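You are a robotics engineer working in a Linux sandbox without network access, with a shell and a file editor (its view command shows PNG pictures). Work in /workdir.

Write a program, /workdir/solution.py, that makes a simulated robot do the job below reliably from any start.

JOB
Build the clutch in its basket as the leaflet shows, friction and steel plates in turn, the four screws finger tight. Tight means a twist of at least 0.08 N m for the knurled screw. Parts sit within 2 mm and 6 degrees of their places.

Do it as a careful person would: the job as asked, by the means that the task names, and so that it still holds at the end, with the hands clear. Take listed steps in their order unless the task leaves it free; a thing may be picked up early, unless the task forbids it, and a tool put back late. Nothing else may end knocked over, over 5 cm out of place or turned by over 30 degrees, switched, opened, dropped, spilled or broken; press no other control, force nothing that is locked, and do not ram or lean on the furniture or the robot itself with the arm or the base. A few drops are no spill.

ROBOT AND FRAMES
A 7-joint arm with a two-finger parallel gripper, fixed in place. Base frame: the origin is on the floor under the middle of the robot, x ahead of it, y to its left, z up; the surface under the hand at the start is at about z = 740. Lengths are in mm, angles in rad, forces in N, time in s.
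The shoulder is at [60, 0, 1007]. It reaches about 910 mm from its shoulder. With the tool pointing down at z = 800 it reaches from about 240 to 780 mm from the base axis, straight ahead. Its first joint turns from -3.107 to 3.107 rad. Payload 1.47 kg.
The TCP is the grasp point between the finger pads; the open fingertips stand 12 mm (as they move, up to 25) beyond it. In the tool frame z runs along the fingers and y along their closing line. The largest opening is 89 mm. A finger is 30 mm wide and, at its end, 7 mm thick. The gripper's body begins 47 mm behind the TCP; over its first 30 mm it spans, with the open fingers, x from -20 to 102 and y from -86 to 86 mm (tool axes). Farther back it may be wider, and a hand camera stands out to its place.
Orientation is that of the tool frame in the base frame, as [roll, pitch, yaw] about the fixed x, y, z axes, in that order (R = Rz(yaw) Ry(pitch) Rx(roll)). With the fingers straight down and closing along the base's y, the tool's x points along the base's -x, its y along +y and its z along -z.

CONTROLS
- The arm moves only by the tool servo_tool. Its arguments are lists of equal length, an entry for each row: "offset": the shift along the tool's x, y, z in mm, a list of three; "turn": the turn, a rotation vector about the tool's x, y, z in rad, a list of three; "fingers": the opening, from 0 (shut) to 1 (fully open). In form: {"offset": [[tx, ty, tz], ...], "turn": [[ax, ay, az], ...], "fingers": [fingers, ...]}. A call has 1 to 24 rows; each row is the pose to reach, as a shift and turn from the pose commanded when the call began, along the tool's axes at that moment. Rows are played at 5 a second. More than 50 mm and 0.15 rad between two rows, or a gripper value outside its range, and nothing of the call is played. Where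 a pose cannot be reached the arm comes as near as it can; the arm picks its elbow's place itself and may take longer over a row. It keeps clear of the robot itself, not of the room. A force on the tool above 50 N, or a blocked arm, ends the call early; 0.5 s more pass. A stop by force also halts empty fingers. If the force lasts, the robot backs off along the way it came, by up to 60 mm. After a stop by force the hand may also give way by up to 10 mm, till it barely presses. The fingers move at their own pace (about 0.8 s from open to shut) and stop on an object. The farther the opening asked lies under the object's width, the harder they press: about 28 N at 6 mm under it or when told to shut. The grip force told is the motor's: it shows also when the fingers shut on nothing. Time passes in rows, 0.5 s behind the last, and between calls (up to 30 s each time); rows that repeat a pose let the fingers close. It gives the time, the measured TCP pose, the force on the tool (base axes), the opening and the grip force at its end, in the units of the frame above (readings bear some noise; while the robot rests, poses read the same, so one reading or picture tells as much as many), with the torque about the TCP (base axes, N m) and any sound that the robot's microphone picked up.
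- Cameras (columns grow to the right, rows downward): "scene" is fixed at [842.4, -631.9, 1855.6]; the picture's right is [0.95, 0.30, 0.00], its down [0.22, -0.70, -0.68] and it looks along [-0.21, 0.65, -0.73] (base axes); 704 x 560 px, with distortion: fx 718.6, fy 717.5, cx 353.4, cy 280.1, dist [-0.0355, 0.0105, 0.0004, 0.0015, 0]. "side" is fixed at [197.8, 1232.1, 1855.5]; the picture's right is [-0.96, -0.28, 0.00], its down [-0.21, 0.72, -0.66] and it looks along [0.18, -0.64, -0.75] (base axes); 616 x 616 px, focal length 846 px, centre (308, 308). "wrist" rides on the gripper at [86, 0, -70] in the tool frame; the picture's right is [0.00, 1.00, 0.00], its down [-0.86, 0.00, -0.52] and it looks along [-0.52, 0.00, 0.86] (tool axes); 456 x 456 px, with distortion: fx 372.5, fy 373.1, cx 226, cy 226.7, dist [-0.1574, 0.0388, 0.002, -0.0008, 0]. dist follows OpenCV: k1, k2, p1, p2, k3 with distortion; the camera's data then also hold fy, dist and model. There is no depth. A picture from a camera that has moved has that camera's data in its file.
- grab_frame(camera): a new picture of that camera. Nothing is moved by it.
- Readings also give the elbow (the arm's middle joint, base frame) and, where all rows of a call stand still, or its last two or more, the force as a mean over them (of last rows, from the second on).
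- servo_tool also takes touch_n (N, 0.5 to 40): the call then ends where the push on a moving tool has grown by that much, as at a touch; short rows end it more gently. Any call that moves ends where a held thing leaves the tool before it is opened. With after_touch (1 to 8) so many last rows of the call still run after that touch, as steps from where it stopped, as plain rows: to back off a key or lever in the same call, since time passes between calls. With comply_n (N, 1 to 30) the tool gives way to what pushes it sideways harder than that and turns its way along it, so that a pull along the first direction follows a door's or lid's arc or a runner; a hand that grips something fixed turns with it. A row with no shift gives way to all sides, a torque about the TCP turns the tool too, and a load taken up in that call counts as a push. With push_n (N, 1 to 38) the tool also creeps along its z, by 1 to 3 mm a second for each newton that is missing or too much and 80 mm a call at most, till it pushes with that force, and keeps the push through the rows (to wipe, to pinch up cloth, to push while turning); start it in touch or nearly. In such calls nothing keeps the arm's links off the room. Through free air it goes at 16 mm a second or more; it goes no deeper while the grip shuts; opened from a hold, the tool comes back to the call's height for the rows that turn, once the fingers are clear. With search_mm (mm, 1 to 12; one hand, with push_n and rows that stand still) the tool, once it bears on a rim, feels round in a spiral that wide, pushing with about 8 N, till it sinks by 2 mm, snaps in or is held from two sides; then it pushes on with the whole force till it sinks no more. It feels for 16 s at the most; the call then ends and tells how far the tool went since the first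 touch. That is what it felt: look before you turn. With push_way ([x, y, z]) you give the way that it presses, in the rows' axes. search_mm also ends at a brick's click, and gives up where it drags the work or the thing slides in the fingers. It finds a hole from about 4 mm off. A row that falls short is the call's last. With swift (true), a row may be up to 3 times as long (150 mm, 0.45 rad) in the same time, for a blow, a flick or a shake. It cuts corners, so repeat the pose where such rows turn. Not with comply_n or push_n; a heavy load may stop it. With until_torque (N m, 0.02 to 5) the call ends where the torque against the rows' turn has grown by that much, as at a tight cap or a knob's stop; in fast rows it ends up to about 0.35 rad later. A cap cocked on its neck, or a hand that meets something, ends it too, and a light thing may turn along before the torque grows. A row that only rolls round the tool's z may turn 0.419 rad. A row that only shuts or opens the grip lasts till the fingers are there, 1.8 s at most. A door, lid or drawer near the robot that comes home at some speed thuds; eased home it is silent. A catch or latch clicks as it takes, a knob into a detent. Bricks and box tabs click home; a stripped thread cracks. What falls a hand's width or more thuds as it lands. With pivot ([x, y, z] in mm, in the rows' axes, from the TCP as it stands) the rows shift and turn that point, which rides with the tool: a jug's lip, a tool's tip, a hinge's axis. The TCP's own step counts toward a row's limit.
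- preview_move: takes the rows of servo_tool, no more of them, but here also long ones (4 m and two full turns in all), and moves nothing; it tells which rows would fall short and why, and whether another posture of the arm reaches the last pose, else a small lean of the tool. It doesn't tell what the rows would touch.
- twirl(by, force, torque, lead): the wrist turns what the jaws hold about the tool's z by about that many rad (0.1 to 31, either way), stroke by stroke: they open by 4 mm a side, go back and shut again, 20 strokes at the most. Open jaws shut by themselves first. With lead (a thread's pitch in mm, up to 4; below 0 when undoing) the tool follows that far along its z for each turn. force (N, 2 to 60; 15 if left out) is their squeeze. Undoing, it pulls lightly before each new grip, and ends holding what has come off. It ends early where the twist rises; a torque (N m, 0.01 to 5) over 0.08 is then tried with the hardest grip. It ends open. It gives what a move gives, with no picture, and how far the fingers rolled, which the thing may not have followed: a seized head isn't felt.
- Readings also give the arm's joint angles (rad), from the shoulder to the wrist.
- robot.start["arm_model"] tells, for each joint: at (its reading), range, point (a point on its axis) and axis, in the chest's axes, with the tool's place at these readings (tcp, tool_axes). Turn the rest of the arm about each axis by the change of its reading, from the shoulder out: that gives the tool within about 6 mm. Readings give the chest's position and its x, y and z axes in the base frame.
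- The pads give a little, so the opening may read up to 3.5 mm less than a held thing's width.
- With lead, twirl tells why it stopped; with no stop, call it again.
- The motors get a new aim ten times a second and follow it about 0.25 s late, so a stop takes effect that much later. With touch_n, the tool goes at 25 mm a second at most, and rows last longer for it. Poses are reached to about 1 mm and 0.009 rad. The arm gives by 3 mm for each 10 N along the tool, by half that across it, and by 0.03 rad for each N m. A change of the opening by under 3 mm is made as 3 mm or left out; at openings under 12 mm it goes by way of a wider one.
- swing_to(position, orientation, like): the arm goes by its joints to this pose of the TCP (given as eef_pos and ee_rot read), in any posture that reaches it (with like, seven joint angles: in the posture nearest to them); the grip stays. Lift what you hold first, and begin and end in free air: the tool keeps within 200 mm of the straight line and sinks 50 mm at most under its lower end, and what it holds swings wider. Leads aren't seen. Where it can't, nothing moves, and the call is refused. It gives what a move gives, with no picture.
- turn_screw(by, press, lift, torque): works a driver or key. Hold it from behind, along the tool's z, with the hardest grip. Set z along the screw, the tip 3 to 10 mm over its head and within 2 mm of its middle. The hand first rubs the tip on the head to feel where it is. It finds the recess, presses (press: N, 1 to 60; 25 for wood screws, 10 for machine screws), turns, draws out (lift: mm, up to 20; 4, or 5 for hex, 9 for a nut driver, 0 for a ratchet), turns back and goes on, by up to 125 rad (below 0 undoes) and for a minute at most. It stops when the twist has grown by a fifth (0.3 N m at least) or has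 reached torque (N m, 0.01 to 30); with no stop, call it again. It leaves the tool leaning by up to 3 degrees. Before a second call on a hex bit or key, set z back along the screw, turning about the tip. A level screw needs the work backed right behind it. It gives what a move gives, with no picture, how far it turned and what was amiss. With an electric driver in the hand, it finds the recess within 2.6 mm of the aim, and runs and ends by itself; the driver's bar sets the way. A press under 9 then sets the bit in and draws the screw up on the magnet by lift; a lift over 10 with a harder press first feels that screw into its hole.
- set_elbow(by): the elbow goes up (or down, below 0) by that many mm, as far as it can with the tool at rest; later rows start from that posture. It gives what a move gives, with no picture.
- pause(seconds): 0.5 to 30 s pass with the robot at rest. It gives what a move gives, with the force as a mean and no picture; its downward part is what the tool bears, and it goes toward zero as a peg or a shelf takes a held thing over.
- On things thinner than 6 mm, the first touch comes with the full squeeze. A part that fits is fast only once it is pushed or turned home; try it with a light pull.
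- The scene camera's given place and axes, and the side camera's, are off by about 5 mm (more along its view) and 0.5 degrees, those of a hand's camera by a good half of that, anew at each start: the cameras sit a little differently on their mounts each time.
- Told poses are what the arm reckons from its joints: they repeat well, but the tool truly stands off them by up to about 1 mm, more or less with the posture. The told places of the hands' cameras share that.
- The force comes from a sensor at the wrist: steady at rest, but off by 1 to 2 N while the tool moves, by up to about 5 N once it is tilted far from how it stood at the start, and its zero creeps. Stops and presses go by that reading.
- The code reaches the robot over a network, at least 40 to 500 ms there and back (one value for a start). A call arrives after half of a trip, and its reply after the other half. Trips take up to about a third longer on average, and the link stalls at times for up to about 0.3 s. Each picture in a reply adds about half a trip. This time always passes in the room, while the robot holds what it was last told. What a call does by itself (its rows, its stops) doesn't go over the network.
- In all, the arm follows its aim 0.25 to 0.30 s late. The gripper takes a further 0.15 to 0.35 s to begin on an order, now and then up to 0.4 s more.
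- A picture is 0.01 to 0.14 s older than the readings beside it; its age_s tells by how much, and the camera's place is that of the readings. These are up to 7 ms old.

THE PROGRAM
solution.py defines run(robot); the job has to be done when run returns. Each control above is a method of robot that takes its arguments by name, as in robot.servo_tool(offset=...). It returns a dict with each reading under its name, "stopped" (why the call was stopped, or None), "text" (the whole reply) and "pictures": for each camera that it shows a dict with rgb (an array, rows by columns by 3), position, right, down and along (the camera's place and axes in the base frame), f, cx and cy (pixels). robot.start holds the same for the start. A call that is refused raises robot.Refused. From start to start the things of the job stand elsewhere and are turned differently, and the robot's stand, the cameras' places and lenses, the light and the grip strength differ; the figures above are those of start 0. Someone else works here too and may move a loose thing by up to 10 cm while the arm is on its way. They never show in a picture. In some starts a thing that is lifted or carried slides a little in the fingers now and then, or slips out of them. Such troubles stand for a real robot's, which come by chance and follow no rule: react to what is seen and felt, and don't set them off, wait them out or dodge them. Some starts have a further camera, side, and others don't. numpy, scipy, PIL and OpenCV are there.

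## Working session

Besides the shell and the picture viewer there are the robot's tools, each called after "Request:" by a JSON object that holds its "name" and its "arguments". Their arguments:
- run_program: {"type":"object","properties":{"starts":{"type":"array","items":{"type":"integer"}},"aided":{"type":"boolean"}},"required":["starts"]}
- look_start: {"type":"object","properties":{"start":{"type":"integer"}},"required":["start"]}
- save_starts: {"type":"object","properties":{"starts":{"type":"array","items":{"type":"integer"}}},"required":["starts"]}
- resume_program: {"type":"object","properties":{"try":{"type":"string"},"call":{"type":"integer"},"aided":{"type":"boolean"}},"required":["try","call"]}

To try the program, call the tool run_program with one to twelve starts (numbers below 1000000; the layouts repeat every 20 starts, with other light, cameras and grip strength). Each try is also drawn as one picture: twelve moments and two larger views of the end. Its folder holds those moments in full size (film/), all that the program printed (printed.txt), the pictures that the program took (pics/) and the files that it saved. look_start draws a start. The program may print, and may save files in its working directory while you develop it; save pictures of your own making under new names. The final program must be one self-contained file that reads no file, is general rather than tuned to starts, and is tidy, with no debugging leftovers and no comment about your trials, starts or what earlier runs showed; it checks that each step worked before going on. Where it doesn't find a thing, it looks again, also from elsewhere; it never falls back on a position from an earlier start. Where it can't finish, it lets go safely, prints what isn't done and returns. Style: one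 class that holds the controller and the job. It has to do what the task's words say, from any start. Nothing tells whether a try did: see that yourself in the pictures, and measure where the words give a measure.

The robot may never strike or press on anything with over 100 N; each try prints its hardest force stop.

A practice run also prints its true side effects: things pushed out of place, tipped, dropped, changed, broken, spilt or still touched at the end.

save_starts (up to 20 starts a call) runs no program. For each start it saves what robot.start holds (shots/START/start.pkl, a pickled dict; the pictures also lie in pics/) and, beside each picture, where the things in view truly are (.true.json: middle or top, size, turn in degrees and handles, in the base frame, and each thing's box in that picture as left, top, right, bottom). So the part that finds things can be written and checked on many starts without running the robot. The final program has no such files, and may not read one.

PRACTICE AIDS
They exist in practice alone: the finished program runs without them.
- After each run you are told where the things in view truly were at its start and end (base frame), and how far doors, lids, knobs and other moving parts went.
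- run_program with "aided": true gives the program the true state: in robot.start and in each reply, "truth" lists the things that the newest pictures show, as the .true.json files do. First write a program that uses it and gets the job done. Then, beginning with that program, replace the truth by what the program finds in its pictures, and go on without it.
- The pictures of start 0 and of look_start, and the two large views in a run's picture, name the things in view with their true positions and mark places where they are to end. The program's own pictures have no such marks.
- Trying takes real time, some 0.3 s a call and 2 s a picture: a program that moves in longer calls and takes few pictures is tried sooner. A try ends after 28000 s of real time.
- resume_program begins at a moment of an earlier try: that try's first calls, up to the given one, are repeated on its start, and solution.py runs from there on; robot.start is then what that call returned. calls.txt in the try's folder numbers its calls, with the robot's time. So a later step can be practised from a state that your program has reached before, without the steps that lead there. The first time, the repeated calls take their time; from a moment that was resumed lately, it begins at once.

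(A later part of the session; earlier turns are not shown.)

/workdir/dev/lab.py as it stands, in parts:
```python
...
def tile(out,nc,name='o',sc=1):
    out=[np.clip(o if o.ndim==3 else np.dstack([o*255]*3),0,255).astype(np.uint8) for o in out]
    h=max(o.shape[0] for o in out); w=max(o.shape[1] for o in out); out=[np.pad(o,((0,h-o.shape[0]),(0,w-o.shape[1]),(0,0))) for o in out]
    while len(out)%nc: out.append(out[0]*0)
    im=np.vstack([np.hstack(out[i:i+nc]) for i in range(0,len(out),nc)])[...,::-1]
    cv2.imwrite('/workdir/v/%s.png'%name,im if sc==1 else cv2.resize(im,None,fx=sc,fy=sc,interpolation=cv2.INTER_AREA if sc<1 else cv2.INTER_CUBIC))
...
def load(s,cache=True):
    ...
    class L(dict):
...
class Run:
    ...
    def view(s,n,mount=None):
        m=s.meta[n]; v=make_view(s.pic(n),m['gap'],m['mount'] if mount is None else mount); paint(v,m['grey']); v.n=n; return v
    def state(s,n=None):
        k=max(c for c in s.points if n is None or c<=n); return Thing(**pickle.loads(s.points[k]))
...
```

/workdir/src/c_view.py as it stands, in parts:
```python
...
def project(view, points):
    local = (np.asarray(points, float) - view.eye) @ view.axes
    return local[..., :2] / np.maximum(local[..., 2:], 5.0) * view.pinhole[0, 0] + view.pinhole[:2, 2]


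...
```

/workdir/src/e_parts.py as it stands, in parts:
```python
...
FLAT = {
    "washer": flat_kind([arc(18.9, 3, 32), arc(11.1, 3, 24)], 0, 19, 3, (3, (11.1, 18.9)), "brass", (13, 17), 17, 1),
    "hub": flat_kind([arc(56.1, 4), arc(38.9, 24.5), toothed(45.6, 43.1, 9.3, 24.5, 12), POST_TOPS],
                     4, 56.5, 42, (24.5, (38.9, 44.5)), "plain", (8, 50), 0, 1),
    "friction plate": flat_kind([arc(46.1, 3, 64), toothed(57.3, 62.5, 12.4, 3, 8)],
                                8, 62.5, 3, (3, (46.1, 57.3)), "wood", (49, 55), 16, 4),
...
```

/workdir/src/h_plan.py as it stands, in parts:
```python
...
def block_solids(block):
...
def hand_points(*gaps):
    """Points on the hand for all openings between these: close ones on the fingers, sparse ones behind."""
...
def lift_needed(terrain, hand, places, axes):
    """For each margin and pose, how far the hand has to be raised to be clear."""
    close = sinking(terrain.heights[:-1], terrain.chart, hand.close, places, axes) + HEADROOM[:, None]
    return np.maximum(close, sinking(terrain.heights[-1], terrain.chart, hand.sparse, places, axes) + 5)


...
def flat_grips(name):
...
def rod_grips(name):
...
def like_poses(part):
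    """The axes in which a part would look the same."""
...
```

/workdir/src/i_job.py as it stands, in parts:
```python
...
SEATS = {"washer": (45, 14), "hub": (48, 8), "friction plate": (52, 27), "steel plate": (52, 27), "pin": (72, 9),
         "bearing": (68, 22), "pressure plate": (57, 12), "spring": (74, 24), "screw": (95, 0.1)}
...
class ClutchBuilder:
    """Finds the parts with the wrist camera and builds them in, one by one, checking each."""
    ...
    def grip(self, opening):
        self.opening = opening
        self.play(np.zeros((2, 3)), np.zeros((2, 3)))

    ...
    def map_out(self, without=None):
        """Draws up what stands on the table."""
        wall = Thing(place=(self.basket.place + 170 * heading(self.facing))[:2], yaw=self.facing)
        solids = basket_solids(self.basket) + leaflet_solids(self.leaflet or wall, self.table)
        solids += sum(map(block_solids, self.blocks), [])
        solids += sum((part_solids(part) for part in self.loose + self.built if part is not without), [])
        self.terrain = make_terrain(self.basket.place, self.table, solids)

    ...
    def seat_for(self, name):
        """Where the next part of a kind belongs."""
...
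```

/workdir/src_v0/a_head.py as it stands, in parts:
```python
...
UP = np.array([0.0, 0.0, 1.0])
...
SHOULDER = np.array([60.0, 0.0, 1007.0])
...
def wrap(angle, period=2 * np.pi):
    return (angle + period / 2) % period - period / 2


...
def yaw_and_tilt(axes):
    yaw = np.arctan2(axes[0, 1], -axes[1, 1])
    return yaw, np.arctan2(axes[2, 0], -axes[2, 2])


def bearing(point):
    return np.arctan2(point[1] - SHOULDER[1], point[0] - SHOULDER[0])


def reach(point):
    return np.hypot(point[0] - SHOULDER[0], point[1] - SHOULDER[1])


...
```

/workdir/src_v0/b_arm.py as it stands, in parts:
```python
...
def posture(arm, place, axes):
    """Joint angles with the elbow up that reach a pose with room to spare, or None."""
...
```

```bash
cd /workdir; cat src/g_rods.py
```

```text
# ---------------------------------------------------------------- springs, screws and the pin
# A rod is a stack of drums (from, to, radius) about its axis, which points up once it is built in.

def rod_kind(drums, colour, extra=(), coiled=False):
    """Edge points and body points (x, y, z, side area, end area) in axes whose x faces the camera."""
    edges, body = list(extra), []
    for low, high, radius in drums:
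        edges += [arc(radius, z, int(3.5 * radius)) for z in (low, high)]
        edges += [segment((0, y, low), (0, y, high), int((high - low) / 1.8) + 1) for y in (radius, -radius)]
        across = (np.arange(int(radius)) + 0.5) / int(radius) * 2 * radius - radius
        along = segment((0, 0, low), (0, 0, high), int((high - low) / 2) + 1)[:, 2]
        cell = 2 * radius / len(across)
        body += [(0, y, z, cell * (high - low) / len(along), 0) for y in across for z in along]
        body += [(x, y, z, 0, cell ** 2) for x in across for y in across for z in (low, high)
                 if np.hypot(x, y) < radius]
    kind = Thing(drums=np.array(drums, float), colour=colour, coiled=coiled,
                 edges=np.vstack(edges), body=np.array(body), slants=np.linspace(-1, 1, 81))
    weights = [rod_weights(kind, slant) for slant in kind.slants]
    kind.edge_weights, kind.body_weights = (np.array(w) for w in zip(*weights))
    return kind


def hidden(points, drums, sight):
    """Which points lie behind one of the drums, as seen along sight (which has no y)."""
    x, y, z = points[:, :1], points[:, 1:2], points[:, 2:3]
    width = np.sqrt(np.maximum((drums[:, 2] - 0.15) ** 2 - y * y, 0))
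    ends = np.sort([(drums[:, 0] + 0.1 - z) / sight[2], (drums[:, 1] - 0.1 - z) / sight[2]], axis=0)
    enter = np.maximum(np.maximum((-width - x) / sight[0], ends[0]), 0)
    return np.minimum((width - x) / sight[0], ends[1]) > enter + 0.05


def rod_weights(kind, slant):
    """Seen length of each edge point and seen area of each body point; slant is the cosine to the axis."""
    sight = np.array([np.sqrt(1.0001 - slant ** 2), 0, slant + 1e-4])
    length = np.linalg.norm(np.cross(kind.edges[:, 3:], sight), axis=1)
    side_line = abs(kind.edges[:, 5]) > 0.9
    edges = length * ~hidden(kind.edges, kind.drums, sight).any(1)
    edges *= np.where(side_line, 1.0, 0.4 + 0.6 * np.maximum(abs(slant), abs(kind.edges[:, 4])))
    if kind.coiled:
        edges *= ramp(abs(slant), 0.5, 0.85)
    x, z = kind.body[:, 0], kind.body[:, 2]
    own = np.argmax((kind.drums[:, 0] <= z[:, None]) & (z[:, None] <= kind.drums[:, 1])
                    & (np.hypot(x, kind.body[:, 1])[:, None] < kind.drums[:, 2]), axis=1)
    covered = hidden(kind.body, kind.drums, sight) & (own[:, None] != np.arange(len(kind.drums)))
    outer_half = x * slant * (z - kind.drums[own, :2].mean(1)) <= 0
    area = kind.body[:, 3] * sight[0] + kind.body[:, 4] * abs(slant) * outer_half
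    return edges, area * ~covered.any(1)


ROD = {
    "spring": rod_kind([(-14.5, 14.5, 8.3)], "steel", coiled=True, extra=[arc(6.2, z, 22) for z in (-14.5, 14.5)]),
    "screw": rod_kind([(-10.5, 0.5, 2.45), (0.5, 10.5, 8.1)], "brass", extra=[arc(2.3, 10.5, 10)]),
    "pin": rod_kind([(-23, -7, 4), (-7, -4, 11), (-4, 23, 4.8)], "steel"),
}


def rod_in_view(kind, view, places, axes):
    """For several poses of a rod: its edges and body in the base frame, with their weights."""
    sight = unit(view.eye - places)
    slant = (sight * axes).sum(1)
    side = unit(np.cross(axes, sight + [1e-5, 2e-5, 0]))
    frames = np.stack([np.cross(side, axes), side, axes], 1)
    row = np.rint((slant + 1) * 40).astype(int)
    edges = np.concatenate([kind.edges[:, :3] @ frames + places[:, None], kind.edges[:, 3:] @ frames], 2)
    return edges, kind.edge_weights[row], kind.body[:, :3] @ frames + places[:, None], kind.body_weights[row]


def rod_score(kind, views, places, axes):
    """How much of the pictures each pose explains, and the most that it could."""
    score, full = 0.0, 0.0
    for view in views:
        edges, lengths, body, areas = rod_in_view(kind, view, places, axes)
        pixels = project(view, body)
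        seen = sample(view.seen, pixels)
        lengths = lengths * sample(view.seen, project(view, edges[..., :3]))
        score = score + (lengths * (agreement(view, edges) - EDGE_COST)).sum(1)
        score = score + AREA_WORTH * (areas * seen * (sample(getattr(view, kind.colour), pixels) - 0.4)).sum(1)
        full = full + (1 - EDGE_COST) * lengths.sum(1) + AREA_WORTH * 0.6 * (areas * seen).sum(1)
    return score, np.maximum(full, 30)


EDGE_COST, AREA_WORTH = 0.2, 0.3


def rod_directions(kind):
    rings = [(0, 24), (15, 24), (35, 16), (62, 8), (90, 1)]
    if not kind.coiled:
        rings += [(-rise, count) for rise, count in rings[1:]]
    return np.array([np.cos(rad(rise)) * heading(2 * np.pi * k / count) + np.sin(rad(rise)) * UP
                     for rise, count in rings for k in range(count // 2 if kind.coiled and not rise else count)])


def underside(kind, axes):
    """How far a rod reaches below its middle."""
    rise = np.asarray(axes)[..., 2:]
    level = np.sqrt(np.maximum(1 - rise ** 2, 0))
    return np.max([kind.drums[:, 2] * level - kind.drums[:, end] * rise for end in (0, 1)], axis=(0, -1))


def scan_rod(kind, views, near, within, axes, floor):
    """For each direction, the place within a box about near where the rod fits best, and its score."""
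    spans = [np.arange(-size, size + 0.1, 1.0) for size in within]
    places = near + np.stack(np.meshgrid(*spans), -1).reshape(-1, 3)
    scores = np.zeros((len(axes), len(places)), np.float32)
    for view in views:
        middle, cells = project(view, near), project(view, places)
        half = int(25 * view.pinhole[0, 0] / np.linalg.norm(near - view.eye) * 1.2)
        reach_px = int(abs(cells - middle).max()) + 2
        corner = np.rint(middle).astype(int) - reach_px - half
        colour = (getattr(view, kind.colour) - 0.4) * view.seen * AREA_WORTH
        maps = cv2.warpAffine(np.dstack([blur(view.field, 0.8), colour]), np.c_[np.eye(2), -corner],
                              (2 * (reach_px + half) + 1,) * 2)
        edges, lengths, body, areas = rod_in_view(kind, view, np.tile(near, (len(axes), 1)), axes)
        pixels, normal = in_picture(view, edges)
        spots = np.rint(np.concatenate([pixels, project(view, body)], 1) - middle + half).astype(int).clip(0, 2 * half)
        values = np.zeros(spots.shape[:2] + (3,), np.float32)
        values[:, :len(kind.edges), :2] = lengths[..., None] * doubled(normal)
        values[:, len(kind.edges):, 2] = areas
        for i in range(len(axes)):
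            template = np.zeros((2 * half + 1, 2 * half + 1, 3), np.float32)
            np.add.at(template, (spots[i, :, 1], spots[i, :, 0]), values[i])
            answer = cv2.matchTemplate(maps, template, cv2.TM_CCORR)
            scores[i] += sample(answer, cells - corner - half) - 0.5 * EDGE_COST * lengths[i].sum()
    scores[places[:, 2] - underside(kind, axes)[:, None] < floor - 3] = -np.inf
    return places[scores.argmax(1)], scores.max(1)


def climb(score, state, steps, rounds=9, tries=60):
    """Random search for the best state, in narrowing steps."""
    random = np.random.default_rng(0)
    for _ in range(rounds):
        states = state + steps * np.vstack([np.zeros(len(state)), random.normal(size=(tries, len(state)))])
        order = np.argsort(-score(states))
        states = np.array([states[order[0]], states[order[:6]].mean(0)])
        state, steps = states[score(states).argmax()], steps * 0.75
    return state


def rod_axes(axis):
    """Axes with z along a rod and y level."""
    side = unit(np.cross(UP, axis)) if abs(axis[2]) < 0.9999 else np.array([0.0, 1.0, 0.0])
    return np.column_stack([np.cross(side, axis), side, axis])


def rod_at(name, views, place, axis):
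    score, full = rod_score(ROD[name], views, place[None], axis[None])
    return Thing(name=name, place=place, axes=rod_axes(axis), score=score[0], match=score[0] / full[0])


def refine_rod(name, views, place, axis, turn=0.12, rise=0.6):
    state = climb(lambda s: rod_score(ROD[name], views, s[:, :3], unit(s[:, 3:]))[0], np.r_[place, axis],
                  np.r_[0.6, 0.6, rise, [turn] * 3])
    return rod_at(name, views, state[:3], unit(state[3:]))


def coil_match(views, states):
    """How well the wire of a spring shows, for states of place, axis and turn about the axis."""
    turns = np.arange(0, 7.01, 1 / 20)
    height = np.interp(turns, [0, 1, 6, 7], [-13.9, -11.7, 11.7, 13.9])[:, None]
    axis = unit(states[:, None, 3:6])
    first = unit(np.cross(axis, UP))
    angle = (2 * np.pi * turns + states[:, 6:])[..., None]
    outward = np.cos(angle) * first + np.sin(angle) * np.cross(axis, first)
    wire = states[:, None, :3] + 7.3 * outward + height * axis
    along, total = unit(np.gradient(wire, axis=1)), 0.0
    for view in views:
        sight = unit(view.eye - wire)
        across = unit(np.cross(along, sight))
        weight = ramp((outward * sight).sum(-1), -0.6, -0.2)
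        shown = sum(agreement(view, np.concatenate([wire + side * across, along], -1)) for side in (1.1, -1.1)) / 2
        total = total + (weight * shown).sum(1) / weight.sum(1)
    return total / len(views)


def refine_coil(views, rod):
    """A spring seen from the side gives its slope away only by its wire."""
    level = unit(rod.axes[:, 2] * [1, 1, 0])
    states = np.array([climb(lambda s: coil_match(views, s), np.r_[rod.place, unit(level + rise * UP), turn],
                             np.array([0.5, 0.5, 0.7, 0.04, 0.04, 0.1, 0.5]), 7, 36)
                       for rise in (-0.3, 0, 0.3, rod.axes[2, 2]) for turn in np.arange(4) * np.pi / 2])
    best = states[coil_match(views, states).argmax()]
    return rod_at("spring", views, best[:3], unit(best[3:6]))


def fit_rod(views, names, near, floor, within=(9, 9, 18)):
    """The kind and pose of rod that explain the pictures best around a place."""
    fits = []
    for name in names:
        axes = rod_directions(ROD[name])
        places, scores = scan_rod(ROD[name], views, near, within, axes, floor)
        for _ in range(3):
            best = scores.argmax()
            fits.append(refine_rod(name, views, places[best], axes[best]))
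            scores[axes @ axes[best] > np.cos(rad(25))] = -np.inf
    rod = max(fits, key=lambda fit: fit.score)
    if ROD[rod.name].coiled and abs(rod.axes[2, 2]) < 0.8:
        rod = refine_coil(views, rod)
    axis = rod.axes[:, 2]
    if abs(axis[2]) > np.cos(rad(7)):
        return refine_rod(rod.name, views, rod.place, UP * np.sign(axis[2]), turn=0)
    return rod_at(rod.name, views, rod.place, unit(axis * [1, 1, 0])) if abs(axis[2]) < 0.07 else rod


def beside(view, solids):
    """1 in the pixels that these solids leave free."""
    mask = np.zeros((SIDE, SIDE), np.uint8)
    for points in solids:
        cv2.fillConvexPoly(mask, cv2.convexHull(project(view, points).round().clip(-2000, 2000).astype(np.int32)), 1)
    return 1 - grow(mask, 3)


def blank_out(view, solids):
    """A copy of a view in which these solids have lost their colour."""
    kept = beside(view, solids)
    return Thing(**{**vars(view), "steel": view.steel * kept, "brass": view.brass * kept})


def mask_out(view, solids):
    """A copy of a view in which these solids hide what lies behind them."""
    kept = beside(view, solids)
    return Thing(**{**vars(view), "seen": view.seen * kept, "field": view.field * kept[..., None]})


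def spot_rods(views, chart, table, colour, allowed):
    """Places where the pictures agree on a lump of this colour and of a rod's size."""
    x, y = local_grid(chart, 27, 0)
    sectors = [((abs(np.hypot(x, y) - 23) < 3) & (abs(wrap(np.arctan2(y, x) - side, np.pi)) < 0.25)).astype(np.float32)
               for side in np.arange(8) * np.pi / 8]
    heights, lumps = table + np.array([7, 15, 23, 31, 41]), []
    for z in heights:
        share = mosaic(views, colour, chart, z)
        around_it = np.max([cv2.filter2D(share, -1, sector / sector.sum()) for sector in sectors], axis=0)
        lumps.append(band_mean(share, chart, 0, 7) - 0.5 * around_it)
    level = np.argmax(lumps, axis=0)
    return [Thing(name=colour, place=np.r_[place, heights[level[cell_of(chart, place)]]], match=value)
            for place, value in peaks_of(np.max(lumps, axis=0) * allowed, chart, 0.3, 24, 10)]


# ---------------------------------------------------------------- second looks

def refit_level(view, part):
    """A part as one picture shows it, if it has kept its height and its attitude."""
    if part.name in FLAT:
        return fit_flat([view], part.name, part.place, part.axes, lean=1e4, height=30, spin=1e3, stages=(4, 2, 1.5))
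    axis = part.axes[:, 2]
    score = lambda places: rod_score(ROD[part.name], [view], places, np.tile(axis, (len(places), 1)))[0]
    return rod_at(part.name, [view], climb(score, part.place, np.array([1.2, 1.2, 0])), axis)


def refit_held(view, part):
    """A part in the fingers, which may have slid or swung between their faces."""
    if part.name in FLAT:
        return fit_flat([view], part.name, part.place, part.axes, lean=15, height=0.4, stages=(5, 3, 1.5, 1.5))
    hinge, axis = view.tool[:, 1], part.axes[:, 2]

    def pose(states):
        swing = states[..., 3:]
        return part.place + states[..., :3] @ view.tool.T, np.cos(swing) * axis + np.sin(swing) * np.cross(hinge, axis)

    def score(states):
        return rod_score(ROD[part.name], [view], *pose(states))[0] - ((states / [0.8, 0.3, 0.8, 0.05]) ** 2).sum(1) ** 0.5

    state = climb(score, np.zeros(4), np.array([1.2, 0.2, 1.2, 0.08]), 12)
    found = rod_at(part.name, [view], *pose(state))
    found.axes = turned(hinge * state[3]) @ part.axes
    return found
```

```bash
cd /workdir; sed -n 250,318p src/i_job.py; ls runs | tail -12
```

```text
        place = self.basket.place + (65 + tip_length(3)) * UP
        if self.travel(place + 50 * UP, axes):
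            self.grip(3)
            place, axes = self.told(self.look(), place, axes)
            self.lower(place - 4 * UP, axes, 12)
            self.move(self.place - UP)
            error = self.place[2] - place[2]
            log('touch', round(error, 2), self.reply['wrist_force'])  #D
            if abs(error) < 3:
                self.mount[2] -= error
                self.table = self.basket.place[2] = self.table + error
            self.rise(45)
            self.grip(FULL_GAP)

    def on_bench(self, chart):
        """Where in a chart a loose thing may lie: not off the table's front edge, nor under the leaflet."""
        points, ahead = chart_points(chart), heading(self.facing)[:2]
        corners = [posed([slab(*block.half, 0)], block)[0][:, :2] @ ahead for block in self.blocks]
        front = np.min(corners) if corners else self.basket.place[:2] @ ahead - 300
        allowed = points @ ahead > front - 50
        if self.leaflet:
            offsets = (points - self.leaflet.place) @ about_z(self.leaflet.yaw)[:2, :2]
            allowed &= (offsets[..., 0] < 0) | (abs(offsets[..., 1]) > 215)
        return allowed

    def missing(self, *names):
        return sum(ORDER.count(name) - sum(part.name == name for part in self.built + self.loose) for name in names)

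    def survey(self):
        """Looks over the whole bench, each time from other places than before."""
        rows, turn = [((-150, 50), 0), ((-230, -60, 110), 0.4), ((-200, -20, 150), -0.4)][self.surveys % 3]
        across = np.arange(-360, 361, 180) if self.surveys % 3 == 0 else np.arange(-450, 451, 180)
        self.surveys += 1
        views = [self.look_down(self.basket.place + about_z(self.facing) @ [depth, side * (-1) ** (row + 1), 0],
                                360, self.facing + turn) for row, depth in enumerate(rows) for side in across]
        views = [view for view in views if view]
        self.blocks = max(find_blocks(views, self.basket.place, self.facing), self.blocks, key=len)
        self.leaflet = self.leaflet or find_leaflet(views + [self.overview], self.basket.place, self.facing)
        log('survey', len(views), len(self.blocks), self.leaflet)  #D
        self.search(views, make_chart(self.basket.place, 600, 1.25))

    def look_about(self, place):
        """Looks for what is missing around a place."""
        log('look about', place)  #D
        views = [self.look_down(place + 70 * heading(self.facing + side), 330, self.facing + wrap(side, np.pi))
                 for side in (-1.2, 0, 1.2, np.pi)]
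        self.search([view for view in views if view], make_chart(place, 230, 1.25))

    def search(self, views, chart):
        """Adds to the list of loose parts the missing ones that these pictures show."""
        if not views:
            return
        allowed = self.on_bench(chart) & (np.linalg.norm(chart_points(chart) - self.basket.place[:2], axis=2) > 64)
        for name, kind in FLAT.items():
            for feet in ([kind.foot], {0, 6, 12, 20} - {kind.foot}):
                if self.missing(name) > 0:
                    found = find_flat(views, name, chart, [self.table + foot for foot in feet], kind.count, allowed)
                    self.loose += [part for part in found if not self.is_taken(part)][:self.missing(name)]
        washers = sum((part_solids(part) for part in self.loose if part.name == "washer"), [])
        views = [blank_out(view, washers) for view in views]
        lumps = [lump for colour in ("steel", "brass") for lump in spot_rods(views, chart, self.table, colour, allowed)
                 if not self.is_taken(lump)]
        log('  flat', [(p.name[:5], round(float(p.match), 2)) for p in self.loose if p.name in FLAT], '\n  lumps', [(p.name[0], *p.place.round().astype(int), round(p.match, 2)) for p in lumps])  #D
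        self.loose += [lump for lump in lumps if lump.match > 0.8]
        for lump in lumps:
            self.strike(lump)
            if self.missing(*(name for name, kind in ROD.items() if kind.colour == lump.name)) > 0:
                self.measure(lump)
        self.map_out()
020_start22
020_start23
021_start20
021_start21
022_start20
023_start20
024_start20
024_start21
024_start22
024_start23
024_start24
024_start25
```

View /workdir/start0/pics/000_scene.png

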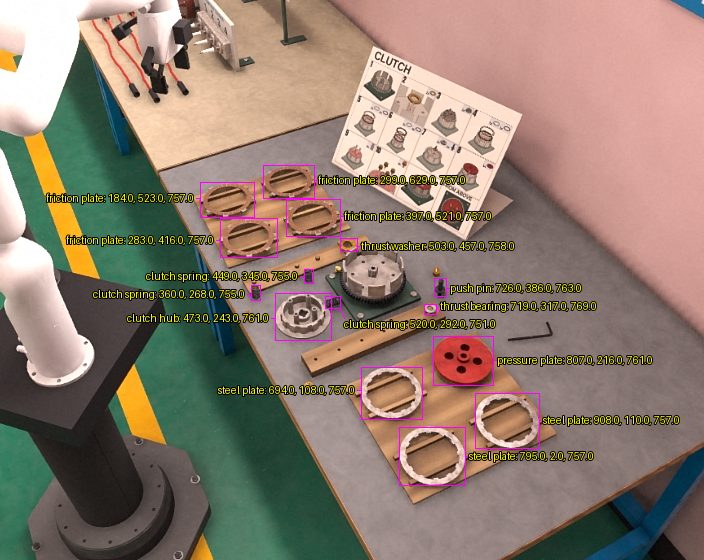

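```bash
cd /workdir; tail -75 runs/024_start21/log.txt | cut -c1-190
```

```text
 695    put 26.6 [ 1.    0.62 26.6 ] [-0.4, -0.6, 0.1] stopped in row 2: the force on the tool changed by as much a
 696 ! servo_tool stopped in row 2: it sank and bears again, or is held from two sides; the commanded pose is now the measured one
 696    searched 0.6 [-1.   -2.08  0.6 ] stopped in row 2: it sank and bears again, or is held from two sides; the commanded pose is now the measured one
 705    reg [-0.28 -0.28 -0.29] -0.04 0.75
 705    reg [-0.23 -0.25  0.09] -0.03 0.8
 705    inspect [ 0.53 -0.63 -0.77] [-0.   0.   1.8] 0.8 left at [-0.5  -1.58  2.71]
 705    seat spring [551.3 280.7 813.2] [0. 0. 1.] 0.8 | true-est [-0.3 -0.7  0.8] tilt 0
 705 == spring 14 clock 1058 real 1395
 714 fit spring [411.6 242.3 754.2] [0. 0. 1.] 0.8 | true-est [0.4 0.7 0.8] tilt 0
 714    plan final grip 0.00 w16.6 [-0.  0. 28.] | pick yaw -4 tilt 0 lift 0.0 m 1.00 | put yaw 65 tilt 0 lift 1.5 m 0.81
 718    last look [ 0.03 -0.19  0.  ] 0.81
 726    picked -0.5 16.7 16.6 [-0.1, -0.3, -0.2] 
 728 route 3
 732    hold [-1.   -0.05  1.09] [-0.  -4.8  0. ] 0.85 16.7
 732    held spring [550.5 225.9 861.8] [ 0.   -0.08 -1.  ] 0.85 | true-est [0.5 2.1 2.2] tilt 0
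 732    reg [-0.12 -0.06  0.07] 0.07 0.76
 740    put 0.9 [-0.22  0.34  0.92] [-0.1, -0.5, -0.1] 
 749    reg [-0.15 -0.18 -0.38] -0.04 0.77
 749    reg [-0.24 -0.16  0.17] -0.09 0.74
 749    inspect [-0.4  -0.18 -1.25] [-0.   0.  -0.6] 0.77 left at [-0.36  0.14  3.29]
 749    seat spring [550.4 227.1 812.7] [0. 0. 1.] 0.77 | true-est [-0.4 -0.1  1.3] tilt 0
 749 == spring 15 clock 1120 real 1494
 755 route 3
 759 fit spring [563.6 174.4 764. ] [0. 0. 1.] 0.72 | true-est [0.4 0.6 1. ] tilt 0
 759    plan final grip -0.09 w16.6 [ 9.  0. 28.] | pick yaw 71 tilt 0 lift 0.0 m 0.95 | put yaw 1 tilt 0 lift 1.5 m 0.85
 763    last look [ 0.06 -0.18  0.  ] -0.16
 763 == spring 15 clock 1144 real 1517
 766 route 3
 770 route 3
 774 fit spring [563.8 174.3 764.4] [0. 0. 1.] 0.71 | true-est [0.2 0.7 0.6] tilt 0
 774    plan final grip -0.09 w16.6 [ 9.  0. 28.] | pick yaw 71 tilt 0 lift 0.0 m 0.95 | put yaw 1 tilt 0 lift 1.5 m 0.85
 778    last look [-0.11  0.37  0.  ] -0.16
 778 == spring 15 clock 1171 real 1543
 781 route 3
 785 route 3
 789 fit spring [563.7 174.7 763.9] [0. 0. 1.] 0.73 | true-est [0.3 0.3 1.1] tilt 0
 789    plan final grip -0.09 w16.6 [ 9.  0. 28.] | pick yaw 71 tilt 0 lift 0.0 m 0.95 | put yaw 1 tilt 0 lift 1.5 m 0.85
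 793    last look [-0.39 -0.41  0.  ] -0.18
 793 == spring 15 clock 1198 real 1570
 796 route 3
 800 route 3
 804 fit spring [563.7 174.6 764.5] [0. 0. 1.] 0.74 | true-est [0.3 0.4 0.5] tilt 0
 804    plan final grip -0.09 w16.6 [ 9.  0. 28.] | pick yaw 71 tilt 0 lift 0.0 m 0.95 | put yaw 1 tilt 0 lift 1.5 m 0.85
 808    last look [0.51 0.03 0.  ] -0.17
 808 == spring 15 clock 1226 real 1596
 814 route 3
 818 fit spring [563.6 174.7 764.2] [0. 0. 1.] 0.75 | true-est [0.4 0.3 0.8] tilt 0
 818    plan final grip -0.09 w16.6 [ 9.  0. 28.] | pick yaw 71 tilt 0 lift 0.0 m 0.95 | put yaw 1 tilt 0 lift 1.5 m 0.85
 822    last look [ 1.15 -0.18  0.  ] -0.17
 822 == spring 15 clock 1251 real 1621
 828 route 3
 832 fit spring [563.6 174.6 764.1] [0. 0. 1.] 0.72 | true-est [0.4 0.4 0.9] tilt 0
 832    plan final grip -0.09 w16.6 [ 9.  0. 28.] | pick yaw 71 tilt 0 lift 0.0 m 0.95 | put yaw 1 tilt 0 lift 1.5 m 0.85
 836    last look [-0.03 -0.38  0.  ] -0.17
 836 == spring 15 clock 1277 real 1646
 839 route 3
 843 route 3
 847 fit spring [563.5 174.6 764.1] [0. 0. 1.] 0.73 | true-est [0.5 0.4 0.9] tilt 0
 847    plan final grip -0.09 w16.6 [ 9.  0. 28.] | pick yaw 71 tilt 0 lift 0.0 m 0.95 | put yaw 1 tilt 0 lift 1.5 m 0.85
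 851    last look [-0.14 -0.01 -0.  ] -0.17
 851 == spring 15 clock 1304 real 1670
 857 route 3
 861 fit spring [563.6 174.5 764.4] [0. 0. 1.] 0.71 | true-est [0.4 0.5 0.6] tilt 0
 861    plan final grip -0.09 w16.6 [ 9.  0. 28.] | pick yaw 71 tilt 0 lift 0.0 m 0.95 | put yaw 1 tilt 0 lift 1.5 m 0.85
 865    last look [-0.43  0.25  0.  ] -0.18
 865 == spring 15 clock 1329 real 1695
 871 route 3
 875 fit spring [563.7 174.5 764.2] [0. 0. 1.] 0.74 | true-est [0.3 0.5 0.8] tilt 0
 875    plan final grip -0.09 w16.6 [ 9.  0. 28.] | pick yaw 71 tilt 0 lift 0.0 m 0.95 | put yaw 1 tilt 0 lift 1.5 m 0.85
 879    last look [-0.1  -0.03  0.  ] -0.16
 879 == spring 15 clock 1355 real 1724
 885 route 3
 889 fit spring [563.7 174.5 764.3] [0. 0. 1.] 0.73 | true-est [0.3 0.5 0.7] tilt 0
 889    plan final grip -0.09 w16.6 [ 9.  0. 28.] | pick yaw 71 tilt 0 lift 0.0 m 0.95 | put yaw 1 tilt 0 lift 1.5 m 0.85
 893    last look [-0.33 -0.16 -0.  ] -0.17
```

```bash
cd /workdir; for s in 20 21 22 23 25; do echo "--- $s"; grep -E "inspect|home" runs/024_start$s/log.txt | cut -c1-130 | sed 's/left at.*//' | awk '{$1=$1};1' | tr '\n' ';'; echo; done
```

```text
--- 20
215 inspect [-0.35 -0.21 0.09] [-0. -0. -0.3] 0.78;252 inspect [0.04 0.4 0.01] [0. 0.1 0.3] 0.77;290 inspect [-0.13 0.16 -0.02] [-0. 0. -0.3] 0.53;331 inspect [ 0.43 0.09 -0.2 ] [-0. 0.1 0. ] 0.45;371 inspect [-0.05 -0.07 -0.21] [0. 0. 0.2] 0.54;409 inspect [ 0.62 -0.1 -0.19] [ 0. 0.1 -0.3] 0.49;450 inspect [-0.15 -0.14 -0.2 ] [0. 0.1 0.3] 0.59;
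--- 21
190 inspect [-0.28 -0.29 -0.26] [-0. -0. 0.1] 0.75;228 inspect [-0.17 -0.05 -0.07] [-0. 0. 0.] 0.77;268 inspect [-0.19 -0.18 -0.07] [0. 0.1 0.1] 0.5;308 inspect [ 0.4 -0.06 -0.33] [ 0. 0. -0.2] 0.45;348 inspect [-0.08 -0.3 -0.23] [-0. 0. -0.] 0.56;388 inspect [ 0.18 -0.03 -0.23] [-0. 0. -0.3] 0.47;424 inspect [ 0.01 -0.04 -0.3 ] [-0. 0. 0.3] 0.59;461 inspect [-0.28 0.02 -0.14] [-0. 0. -0.2] 0.48;500 inspect [-0.13 0.07 -0.26] [0. 0.1 0.2] 0.66;544 inspect [ 0.04 -0.3 -1.15] [0. 0. 0.5] 0.7;582 inspect [ 0.43 0.47 -0.64] [ 0. 0. -9.] 0.6;618 inspect [0.72 0.09 0.24] [ 0. -0. -0.1] 0.8;663 inspect [ 0.02 -0.01 -1.3 ] [ 0. -0. -9.3] 0.64;705 inspect [ 0.53 -0.63 -0.77] [-0. 0. 1.8] 0.8;749 inspect [-0.4 -0.18 -1.25] [-0. 0. -0.6] 0.77;
--- 22
192 inspect [-0.12 0.2 -0.11] [0. 0. 0.1] 0.77;230 inspect [ 0.19 -0.43 0.16] [ 0. -0. 0.3] 0.75;269 inspect [ 0.16 -0.03 0.17] [-0. 0. -0.] 0.5;310 inspect [ 0.14 -0.03 0.08] [ 0. 0. -0.1] 0.45;348 inspect [ 0.28 -0.09 0.05] [-0. 0. 0.] 0.6;384 inspect [ 0.04 -0.14 0.07] [ 0. 0.1 -0. ] 0.48;423 inspect [ 0.3 -0.47 -0.01] [-0. -0. 0.1] 0.59;464 inspect [-0.55 0.29 0.22] [0. 0. 0.3] 0.47;502 inspect [ 0.25 -0.53 -0.04] [-0. 0. -0.1] 0.66;548 inspect [-0.02 0.12 -1.25] [ 0. 0. -0.1] 0.71;588 inspect [ 0.42 0.22 -0.39] [-0. 0. 9.4] 0.61;627 inspect [-0.59 0.12 0.59] [ 0. 0.1 -0.4] 0.79;
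--- 23
304 inspect [-0.22 -0.37 0. ] [-0. -0. -0.3] 0.79;344 inspect [-0.09 0.47 0.02] [ 0. 0. -0.3] 0.77;386 inspect [0.1 0.25 0.02] [0. 0. 0.1] 0.5;422 inspect [ 0.29 0.22 -0.21] [ 0. 0.1 -0.3] 0.46;463 inspect [-0.19 0.09 -0.08] [0. 0. 0.1] 0.57;503 inspect [ 0.7 -0.18 -0.22] [0. 0.1 0.1] 0.47;542 inspect [ 0.2 0.17 -0.21] [ 0. -0. -0.1] 0.59;585 inspect [ 0.65 -0.13 -0.12] [0. 0.1 0. ] 0.49;623 inspect [-0.01 0.12 -0.17] [0. 0.1 0.4] 0.66;669 inspect [-0.22 0.21 -1.08] [-0. 0. -0.1] 0.71;709 inspect [-0.54 -0.4 -0.79] [-0. -0. 8.3] 0.63;749 inspect [ 0.21 -0.35 0.31] [-0. 0. -0.4] 0.81;796 inspect [-0.44 -0.09 -0.28] [-0. -0. 10.9] 0.83;841 inspect [ 0.24 -0.02 -1.22] [-0. -0. 8.5] 0.77;881 inspect [-0.57 0.36 -0.75] [-0. -0. -1.7] 0.81;931 inspect [-0.2 0.08 -1.45] [-0. 0. 0.4] 0.31;975 inspect [ 0.11 -0.16 0.24] [ 0. 0. -12.5] 0.89;1026 home [ 0.19 -0.12 -5.64] 0.9;
--- 25
297 inspect [ 0.11 -0.3 -0.1 ] [-0. -0. -0.] 0.79;338 inspect [ 0.14 -0.42 0.13] [-0. -0. -0.4] 0.75;380 inspect [-0.05 0.37 0.16] [-0. 0. 0.2] 0.51;422 inspect [ 0.22 -0.19 0.01] [0. 0. 0.] 0.43;462 inspect [-0.16 0.4 0.07] [0. 0. 0.] 0.61;504 inspect [-0.37 -0.1 0.13] [-0. 0.1 0.2] 0.43;542 inspect [-0.05 0.12 0.03] [ 0. -0. 0.2] 0.62;579 inspect [-0.08 0.1 0.21] [ 0. -0. 0.] 0.46;619 inspect [ 0.32 -0.15 0.11] [-0. 0.1 0. ] 0.69;663 inspect [ 0.27 -0.33 -1.16] [ 0. 0. -0.3] 0.69;702 inspect [-0.03 -0.41 -0.21] [ 0. 0. -4.3] 0.52;744 inspect [-0.57 0.62 0.48] [-0. 0.1 -0.1] 0.82;784 inspect [-0.53 0.26 -1.03] [ 0. -0. -1.7] 0.83;
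```

```bash
cd /workdir; for s in 20 21 22 23 24 25; do echo "--- $s"; grep -B2 -E "REFUSED|NO ROUTE" runs/024_start$s/log.txt | cut -c1-200; done; grep -n -i -B2 -A1 refus runs/024_start22/calls.txt | cut -c1-250 | tail; tail -5 runs/024_start22/calls.txt | cut -c1-250
```

```text
--- 20
--- 21
--- 22
 310    seat steel plate [480.8 324.3 795.9] [0. 0. 1.] 0.45 | true-est [0.2 0.7 0.1] tilt 0
 310 == friction plate 4 clock 444 real 511
 314 REFUSED it found no way there; nothing moved
--
 647    picked -0.3 16.8 16.6 [-0.3, 0.4, 0.2] 
 649 route 4
 651 REFUSED it found no way there; nothing moved
--- 23
 158 route 3
 168 fit screw [ 730.  -176.   757.1] [-0.69 -0.72 -0.  ] -0.33 
 172 REFUSED it found no way there; nothing moved
 175 fit screw [ 48.1 490.4 746.2] [0.7  0.71 0.09] -0.35 
 179 REFUSED it found no way there; nothing moved
--
1044    last look [ 0.07 -0.51  0.  ] 0.72
1051    picked 0.3 4.8 4.9 [1.5, 0.0, 4.0] 
1053 NO ROUTE [577.1 464.  857.5] [463.99 245.04 787.09]
--- 24
--- 25
 848    picked 0.8 16.8 16.6 [0.5, 0.4, -0.3] 
 850 route 4
 852 REFUSED it found no way there; nothing moved
647 891.9 s servo_tool
648 893.0 s servo_tool
649 894.0 s swing_to
650 895.1 s pause
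651 895.2 s grab_frame
```

```bash
cd /workdir; tail -12 runs/024_start22/log.txt | cut -c1-200; tail -12 runs/024_start25/log.txt | cut -c1-200;  tail -14 runs/024_start23/log.txt | cut -c1-200; ls runs/024_start22; cat runs/024_start22/printed.txt | cut -c1-300; head -c 1200 runs/024_start22/pics/$(ls runs/024_start22/pics | grep json | tail -1)
```

```text
 627    reg [-0.09 -0.09 -0.36] 0.05 0.76
 627    inspect [-0.59  0.12  0.59] [ 0.   0.1 -0.4] 0.79 left at [-0.62  0.41  7.5 ]
 627    seat pressure plate [480.1 324.4 812.4] [0. 0. 1.] 0.79 | true-est [-0.1  0.6 -0.4] tilt 0
 627 == spring 12 clock 856 real 872
 636 fit spring [331.6 278.  748.2] [ 0.66 -0.75  0.  ] 0.83 | true-est [ 0.4  1.  -0.2] tilt 90
 636    plan final grip -0.12 w16.6 [-12.    0.   23.5] | pick yaw -91 tilt -10 lift 0.0 m 0.91 | put yaw 101 tilt 80 lift 7.2 m 0.50
 640    last look [-0.36  0.16  0.  ] 0.86
 647    picked -0.3 16.8 16.6 [-0.3, 0.4, 0.2] 
 649 route 4
 651 REFUSED it found no way there; nothing moved
 653    hold [-2.59 -0.15  1.84] [ 0.  5. -0.] 0.77 16.8
 653    held spring [328.8 280.3 822.1] [-0.66  0.74 -0.09] 0.77 | true-est [ 2.2 -1.3  1.9] tilt 90
 821    put 1.3 [ 1.06 -0.06  1.34] [0.9, 0.7, 1.8] 
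 824 == spring 13 clock 1226 real 1256
 830 route 3
 834 fit spring [498.3 145.  748.2] [ 0.94  0.34 -0.  ] 0.87 | true-est [-0.3 -0.  -0.2] tilt 90
 834    plan final grip -0.12 w16.6 [-12.    0.   20.5] | pick yaw 1 tilt 0 lift 0.0 m 1.00 | put yaw -74 tilt 90 lift 9.1 m 0.43
 834 route 3
 839    last look [0.41 0.22 0.  ] 0.88
 848    picked 0.8 16.8 16.6 [0.5, 0.4, -0.3] 
 850 route 4
 852 REFUSED it found no way there; nothing moved
 854    hold [-1.49  0.03  0.34] [0. 8. 0.] 0.86 16.8
 854    held spring [496.6 143.9 822.7] [-0.93 -0.34 -0.14] 0.86 | true-est [ 0.4  0.1 -0.7] tilt 90
1018    twirl the twist at the wrist rose to the torque asked for xes: [[1.0, 0.0, 0.0], [0.0, 1.0, 0.0], [0.0, 0.0, 1.0]] fingers rolled: 0.157 strokes: 2 stopped: the twist at the wrist rose to the 
1026    reg [-0.05 -0.11 -0.35] -0.01 0.73
1026    reg [ 0.09  0.16 -0.24] 0.04 0.66
1026    home [ 0.19 -0.12 -5.64] 0.9
1026 == screw 17 clock 1709 real 2051
1029 route 4
1034 route 3
1038 fit screw [597.2 448.7 757.9] [ 0.78 -0.62 -0.  ] 0.68 
1038    plan REST grip -1.23 w4.9 [-10.3   0.   29.3] | pick yaw -80 tilt 70 lift 0.0 m 0.45 | put yaw 0 tilt 60 lift 0.0 m 0.93
1038 route 4
1044    last look [ 0.07 -0.51  0.  ] 0.72
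1051    picked 0.3 4.8 4.9 [1.5, 0.0, 4.0] 
1053 NO ROUTE [577.1 464.  857.5] [463.99 245.04 787.09]
1055    hold [0.15 0.28 0.26] [ 0.  -0.7  0. ] 0.48 4.8
calls.txt
dev.pkl
film
film.png
log.txt
pics
printed.txt
solution.py
Not finished: no way was found to carry the spring. Not built in: spring, spring, spring, spring, screw, screw, screw, screw.
calls 653 clock 895.1 real 910 built 12 surveys 1
{"position": [405.8, 194.5, 899.0], "right": [-0.7454, -0.6666, 0.0049], "down": [-0.5013, 0.5653, 0.6551], "along": [-0.4395, 0.4858, -0.7555], "f": 372.5, "cx": 226.0, "cy": 226.7, "fy": 373.1, "dist": [-0.1574, 0.0388, 0.002, -0.0008, 0], "model": "radial", "age_s": 0.024}
```

```bash
cd /workdir; cat > dev/sim.py <<'EOF'
exec(open('/workdir/dev/lab.py').read())
def log(*a): print(*a)
def log_plan(p):
    if p is None: return log('   NO PLAN')
    f=lambda q:'yaw %d tilt %d lift %.1f m %.2f'%(np.degrees(wrap(yaw_and_tilt(q.axes)[0]-bearing(q.place))),round(np.degrees(yaw_and_tilt(q.axes)[1])),q.lift,q.merit)
    log('   plan','final' if p.goal.final else 'REST','grip %.2f w%.1f'%(p.grip.merit,p.grip.width),(-p.grip.axes.T@p.grip.place).round(1),'| pick',f(p.pick),'| put',f(p.put))
def log_part(*a): pass
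GR={}
def builder(S):
    b=ClutchBuilder.__new__(ClutchBuilder); vars(b).update(vars(S)); b.gap=88.8
    if not GR: GR.update({name: flat_grips(name) if name in FLAT else rod_grips(name) for name in SEATS})
    b.grips=GR; b.map_out(); return b
EOF
cat > /tmp/a.py <<'EOF'
exec(open('/workdir/dev/sim.py').read())
R=Run('024_start20'); b=builder(R.state())
p=[q for q in b.loose if q.name=='steel plate'][0]; print(p.place,reach(p.place),np.degrees(bearing(p.place)),np.degrees(np.arctan2(p.axes[1,0],p.axes[0,0])))
b.map_out(without=p); seat=b.seat_for('steel plate'); print(seat.place,reach(seat.place),seat.slack)
def stretch(place,axes):
    return np.linalg.norm(place-247*axes[:,2]-SHOULDER)
for g in b.grips['steel plate']:
    H=hand_points(g.width,g.free); P=like_poses(p); A=P@g.axes; X=p.place+P@g.place
    yaws=np.degrees(wrap(np.arctan2(A[:,0,1],-A[:,1,1])-bearing(p.place))); L=lift_needed(b.terrain,H,X,A)
    print('tilt',np.degrees(yaw_and_tilt(g.axes)[1]).round())
    for i in np.argsort(abs(yaws))[:2]:
        print('   ',yaws[i].round(),L[:,i],[posture(b.arm,X[i]+u*UP,A[i]) is not None for u in (0,25)],stretch(X[i],A[i]).round())
    A=seat.poses@g.axes; X=seat.place+seat.poses@g.place; L=lift_needed(b.terrain,hand_points(g.width,g.release),X,A); print('    put',L.min(1))
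print(b.arm.point, b.arm.range)
EOF
python3 /tmp/a.py; tail -8 runs/024_start20/log.txt | cut -c1-160
```

```text
[908.21 109.27 753.36] 855.2169985078615 7.340733549813249 27.380044317219085
[587.82 360.42 804.06] 639.1368798089634 14
tilt 0.0
    -10.0 [8.07 8.47 8.87 9.37] [False, False] 855.0
    20.0 [8.08 8.48 8.88 9.38] [False, False] 855.0
    put [12.92 13.32 13.72 14.22]
tilt 12.0
    -10.0 [8.02 8.42 8.82 9.32] [False, False] 803.0
    20.0 [7.99 8.39 8.79 9.33] [False, False] 806.0
    put [12.89 13.29 13.69 14.19]
tilt 24.0
    -10.0 [7.85 8.26 8.66 9.16] [False, False] 758.0
    20.0 [7.83 8.27 8.67 9.17] [False, False] 763.0
    put [12.8 13.2 13.6 14.1]
tilt 36.0
    -10.0 [7.6 8.  8.4 8.9] [False, False] 713.0
    20.0 [7.1  8.01 8.41 8.91] [False, False] 721.0
    put [12.65 13.05 13.45 13.95]
tilt 42.0
    -10.0 [7.43 7.83 8.23 8.73] [False, True] 694.0
    20.0 [7.44 7.84 8.24 8.74] [False, False] 703.0
    put [12.55 12.95 13.35 13.85]
tilt 48.0
    -10.0 [7.25 7.65 8.05 8.55] [True, True] 676.0
    20.0 [7.26 7.66 8.06 8.56] [True, True] 687.0
    put [12.45 12.85 13.25 13.75]
[[  60.     0.  1007. ]
 [  60.     0.  1007. ]
 [  41.5 -108.2 1278.7]
 [  48.6  -60.  1298.3]
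 [ 101.2  284.8 1257.9]
 [ 101.2  284.8 1257.9]
 [ 112.8  359.8 1160.9]] [[-3.05  3.05]
 [-2.02  2.06]
 [-3.05  3.05]
 [-0.05  3.16]
 [-3.05  3.05]
 [-1.66  3.11]
 [-3.05  3.05]]
 514 == steel plate 7 clock 908 real 892
 517 route 4
 522 fit steel plate [908.2 109.3 754.4] [-0.  0.  1.] 0.77 | true-est [-0.2  0.7  2.6] tilt 0
 522    NO PLAN
 522 == steel plate 7 clock 922 real 901
 525 route 4
 530 fit steel plate [908.2 109.7 754.3] [-0. -0.  1.] 0.8 | true-est [-0.2  0.3  2.7] tilt 0
 530    NO PLAN
```

```bash
cd /workdir; cat > /tmp/a.py <<'EOF'
exec(open('/workdir/dev/sim.py').read())
R=Run('024_start20'); b=builder(R.state())
print(b.table,[(k.place,np.degrees(np.arctan2(k.axes[1,0],k.axes[0,0])).round(1),k.height) for k in b.blocks])
p=[q for q in b.loose if q.name=='steel plate'][0]
b.map_out(without=p)
H=b.terrain.heights[0]; out=[cv2.resize((H[::-1]-b.table)/60,(500,500),interpolation=cv2.INTER_AREA)]
ns=sorted(R.meta)[-2:]
for n in ns:
    v=R.view(n); o=v.rgb.copy()
    for k in b.blocks:
        for s in block_solids(k):
            cv2.polylines(o,[cv2.convexHull(project(v,s).round().astype(np.int32))],True,(0,255,0),1)
    out.append(o)
tile(out,3)
EOF
python3 /tmp/a.py; grep -E "fit (steel|fric)" runs/024_start2[0-5]/log.txt | sed 's/runs.024_start//; s/log.txt//' | awk '{print $1,$4,$6,$7,$8,$9,$(NF-4),$(NF-3),$(NF-2)}' | head -50 | column -c 200
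```

```text
739.0591851689073 [(array([291.33, 521.26, 739.06]), np.float64(42.5), 6), (array([801.03, 107.73, 739.06]), np.float64(43.5), 6), (array([435.69, 388.82, 739.06]), np.float64(44.9), 8), (array([630.05, 227.44, 739.05]), np.float64(44.5), 20)]bash: column: command not found
```

View /workdir/v/o.png

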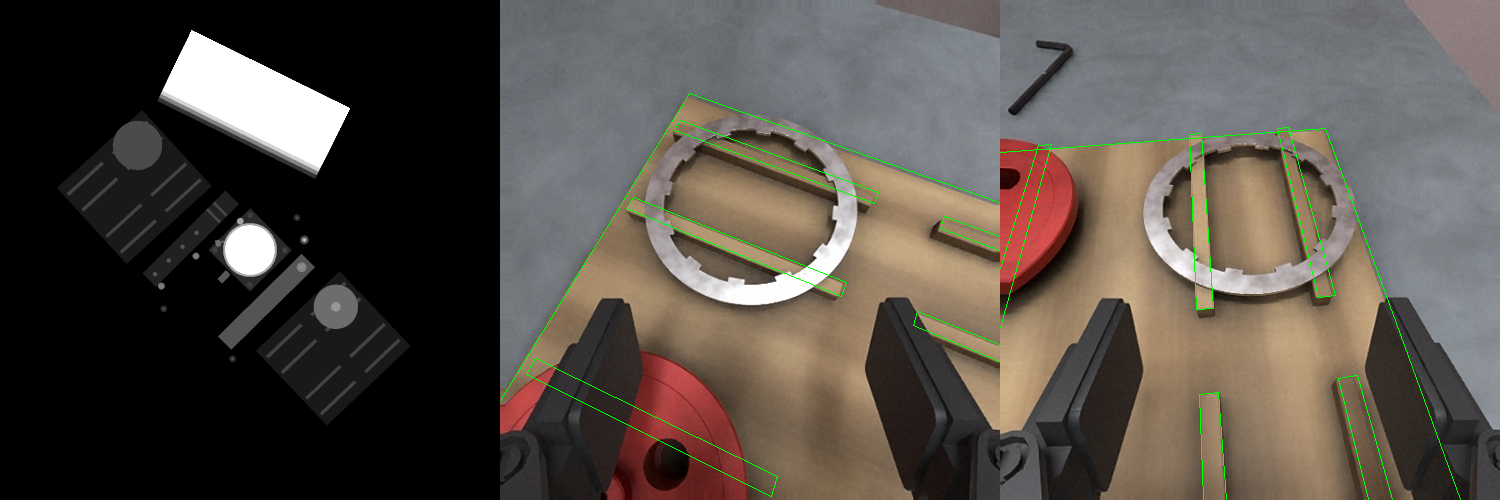

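```bash
cd /workdir; cat > /tmp/a.py <<'EOF'
import json,glob,numpy as np
for s in range(20):
    T={}
    for f in glob.glob(f'/workdir/shots/{s}/**/*.true.json',recursive=True):
        d=json.load(open(f)); d=d if isinstance(d,list) else d.get('things',d)
        for t in d: T[(t['name'],tuple(np.round(t['centre'])))]=t
    r={}
    for (n,c) in T: r.setdefault(n,[]).append(int(np.hypot(c[0]-60,c[1])))
    print(s,{k.split()[0][:4]+k.split()[-1][:3]:(min(v),max(v)) for k,v in sorted(r.items())})
EOF
python3 /tmp/a.py | sed "s/'//g"
```

```text
0 {cluthub: (479, 479), clutspr: (402, 663), fricpla: (472, 672), prespla: (777, 777), pushpin: (769, 769), steepla: (643, 855), thrubea: (731, 731), thruwas: (636, 636)}
1 {cluthub: (387, 387), clutspr: (330, 694), fricpla: (346, 541), prespla: (659, 659), pushpin: (506, 506), steepla: (544, 757), thrubea: (630, 630), thruwas: (537, 537)}
2 {cluthub: (373, 373), clutspr: (262, 604), fricpla: (401, 608), prespla: (595, 595), pushpin: (653, 653), steepla: (473, 686), thrubea: (604, 604), thruwas: (540, 540)}
3 {cluthub: (460, 460), clutspr: (454, 740), fricpla: (472, 665), prespla: (722, 722), pushpin: (784, 784), steepla: (606, 819), thrubea: (823, 823), thruwas: (637, 637)}
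4 {cluthub: (475, 475), clutspr: (450, 755), fricpla: (482, 685), prespla: (698, 698), pushpin: (828, 828), steepla: (563, 775), thrubea: (706, 706), thruwas: (639, 639)}
5 {cluthub: (428, 428), clutspr: (402, 719), fricpla: (414, 597), prespla: (727, 727), pushpin: (720, 720), steepla: (612, 826), thrubea: (707, 707), thruwas: (606, 606)}
6 {cluthub: (366, 366), clutspr: (371, 690), fricpla: (504, 713), prespla: (602, 602), pushpin: (722, 722), steepla: (454, 659), thrubea: (608, 608), thruwas: (599, 599)}
7 {cluthub: (449, 449), clutspr: (357, 694), fricpla: (408, 595), prespla: (727, 727), pushpin: (606, 606), steepla: (612, 826), thrubea: (707, 707), thruwas: (593, 593)}
8 {cluthub: (463, 463), clutspr: (360, 735), fricpla: (476, 683), prespla: (770, 770), pushpin: (757, 757), steepla: (638, 851), thrubea: (711, 711), thruwas: (637, 637)}
9 {cluthub: (361, 361), clutspr: (345, 677), fricpla: (405, 616), prespla: (600, 600), pushpin: (675, 675), steepla: (472, 686), thrubea: (600, 600), thruwas: (539, 539)}
10 {cluthub: (372, 372), clutspr: (281, 460), fricpla: (409, 612), prespla: (585, 585), pushpin: (623, 623), steepla: (468, 680), thrubea: (600, 600), thruwas: (540, 540)}
11 {cluthub: (453, 453), clutspr: (391, 666), fricpla: (509, 718), prespla: (713, 713), pushpin: (762, 762), steepla: (556, 768), thrubea: (723, 723), thruwas: (645, 645)}
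12 {cluthub: (402, 402), clutspr: (366, 600), fricpla: (447, 658), prespla: (649, 649), pushpin: (828, 828), steepla: (516, 729), thrubea: (674, 674), thruwas: (590, 590)}
13 {cluthub: (458, 458), clutspr: (340, 693), fricpla: (389, 583), prespla: (727, 727), pushpin: (501, 501), steepla: (617, 830), thrubea: (692, 692), thruwas: (583, 583)}
14 {cluthub: (456, 456), clutspr: (344, 567), fricpla: (397, 587), prespla: (753, 753), pushpin: (750, 750), steepla: (639, 852), thrubea: (694, 694), thruwas: (593, 593)}
15 {cluthub: (378, 378), clutspr: (325, 504), fricpla: (381, 582), prespla: (654, 654), pushpin: (647, 647), steepla: (537, 751), thrubea: (624, 624), thruwas: (536, 536)}
16 {cluthub: (435, 435), clutspr: (377, 729), fricpla: (429, 630), prespla: (679, 679), pushpin: (769, 769), steepla: (548, 761), thrubea: (664, 664), thruwas: (586, 586)}
17 {cluthub: (439, 439), clutspr: (361, 712), fricpla: (432, 637), prespla: (658, 658), pushpin: (737, 737), steepla: (546, 759), thrubea: (664, 664), thruwas: (586, 586)}
18 {cluthub: (365, 365), clutspr: (312, 672), fricpla: (377, 574), prespla: (644, 644), pushpin: (714, 714), steepla: (524, 738), thrubea: (598, 598), thruwas: (536, 536)}
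19 {cluthub: (425, 425), clutspr: (432, 763), fricpla: (436, 648), prespla: (759, 759), pushpin: (467, 467), steepla: (616, 823), thrubea: (664, 664), thruwas: (586, 586)}
```

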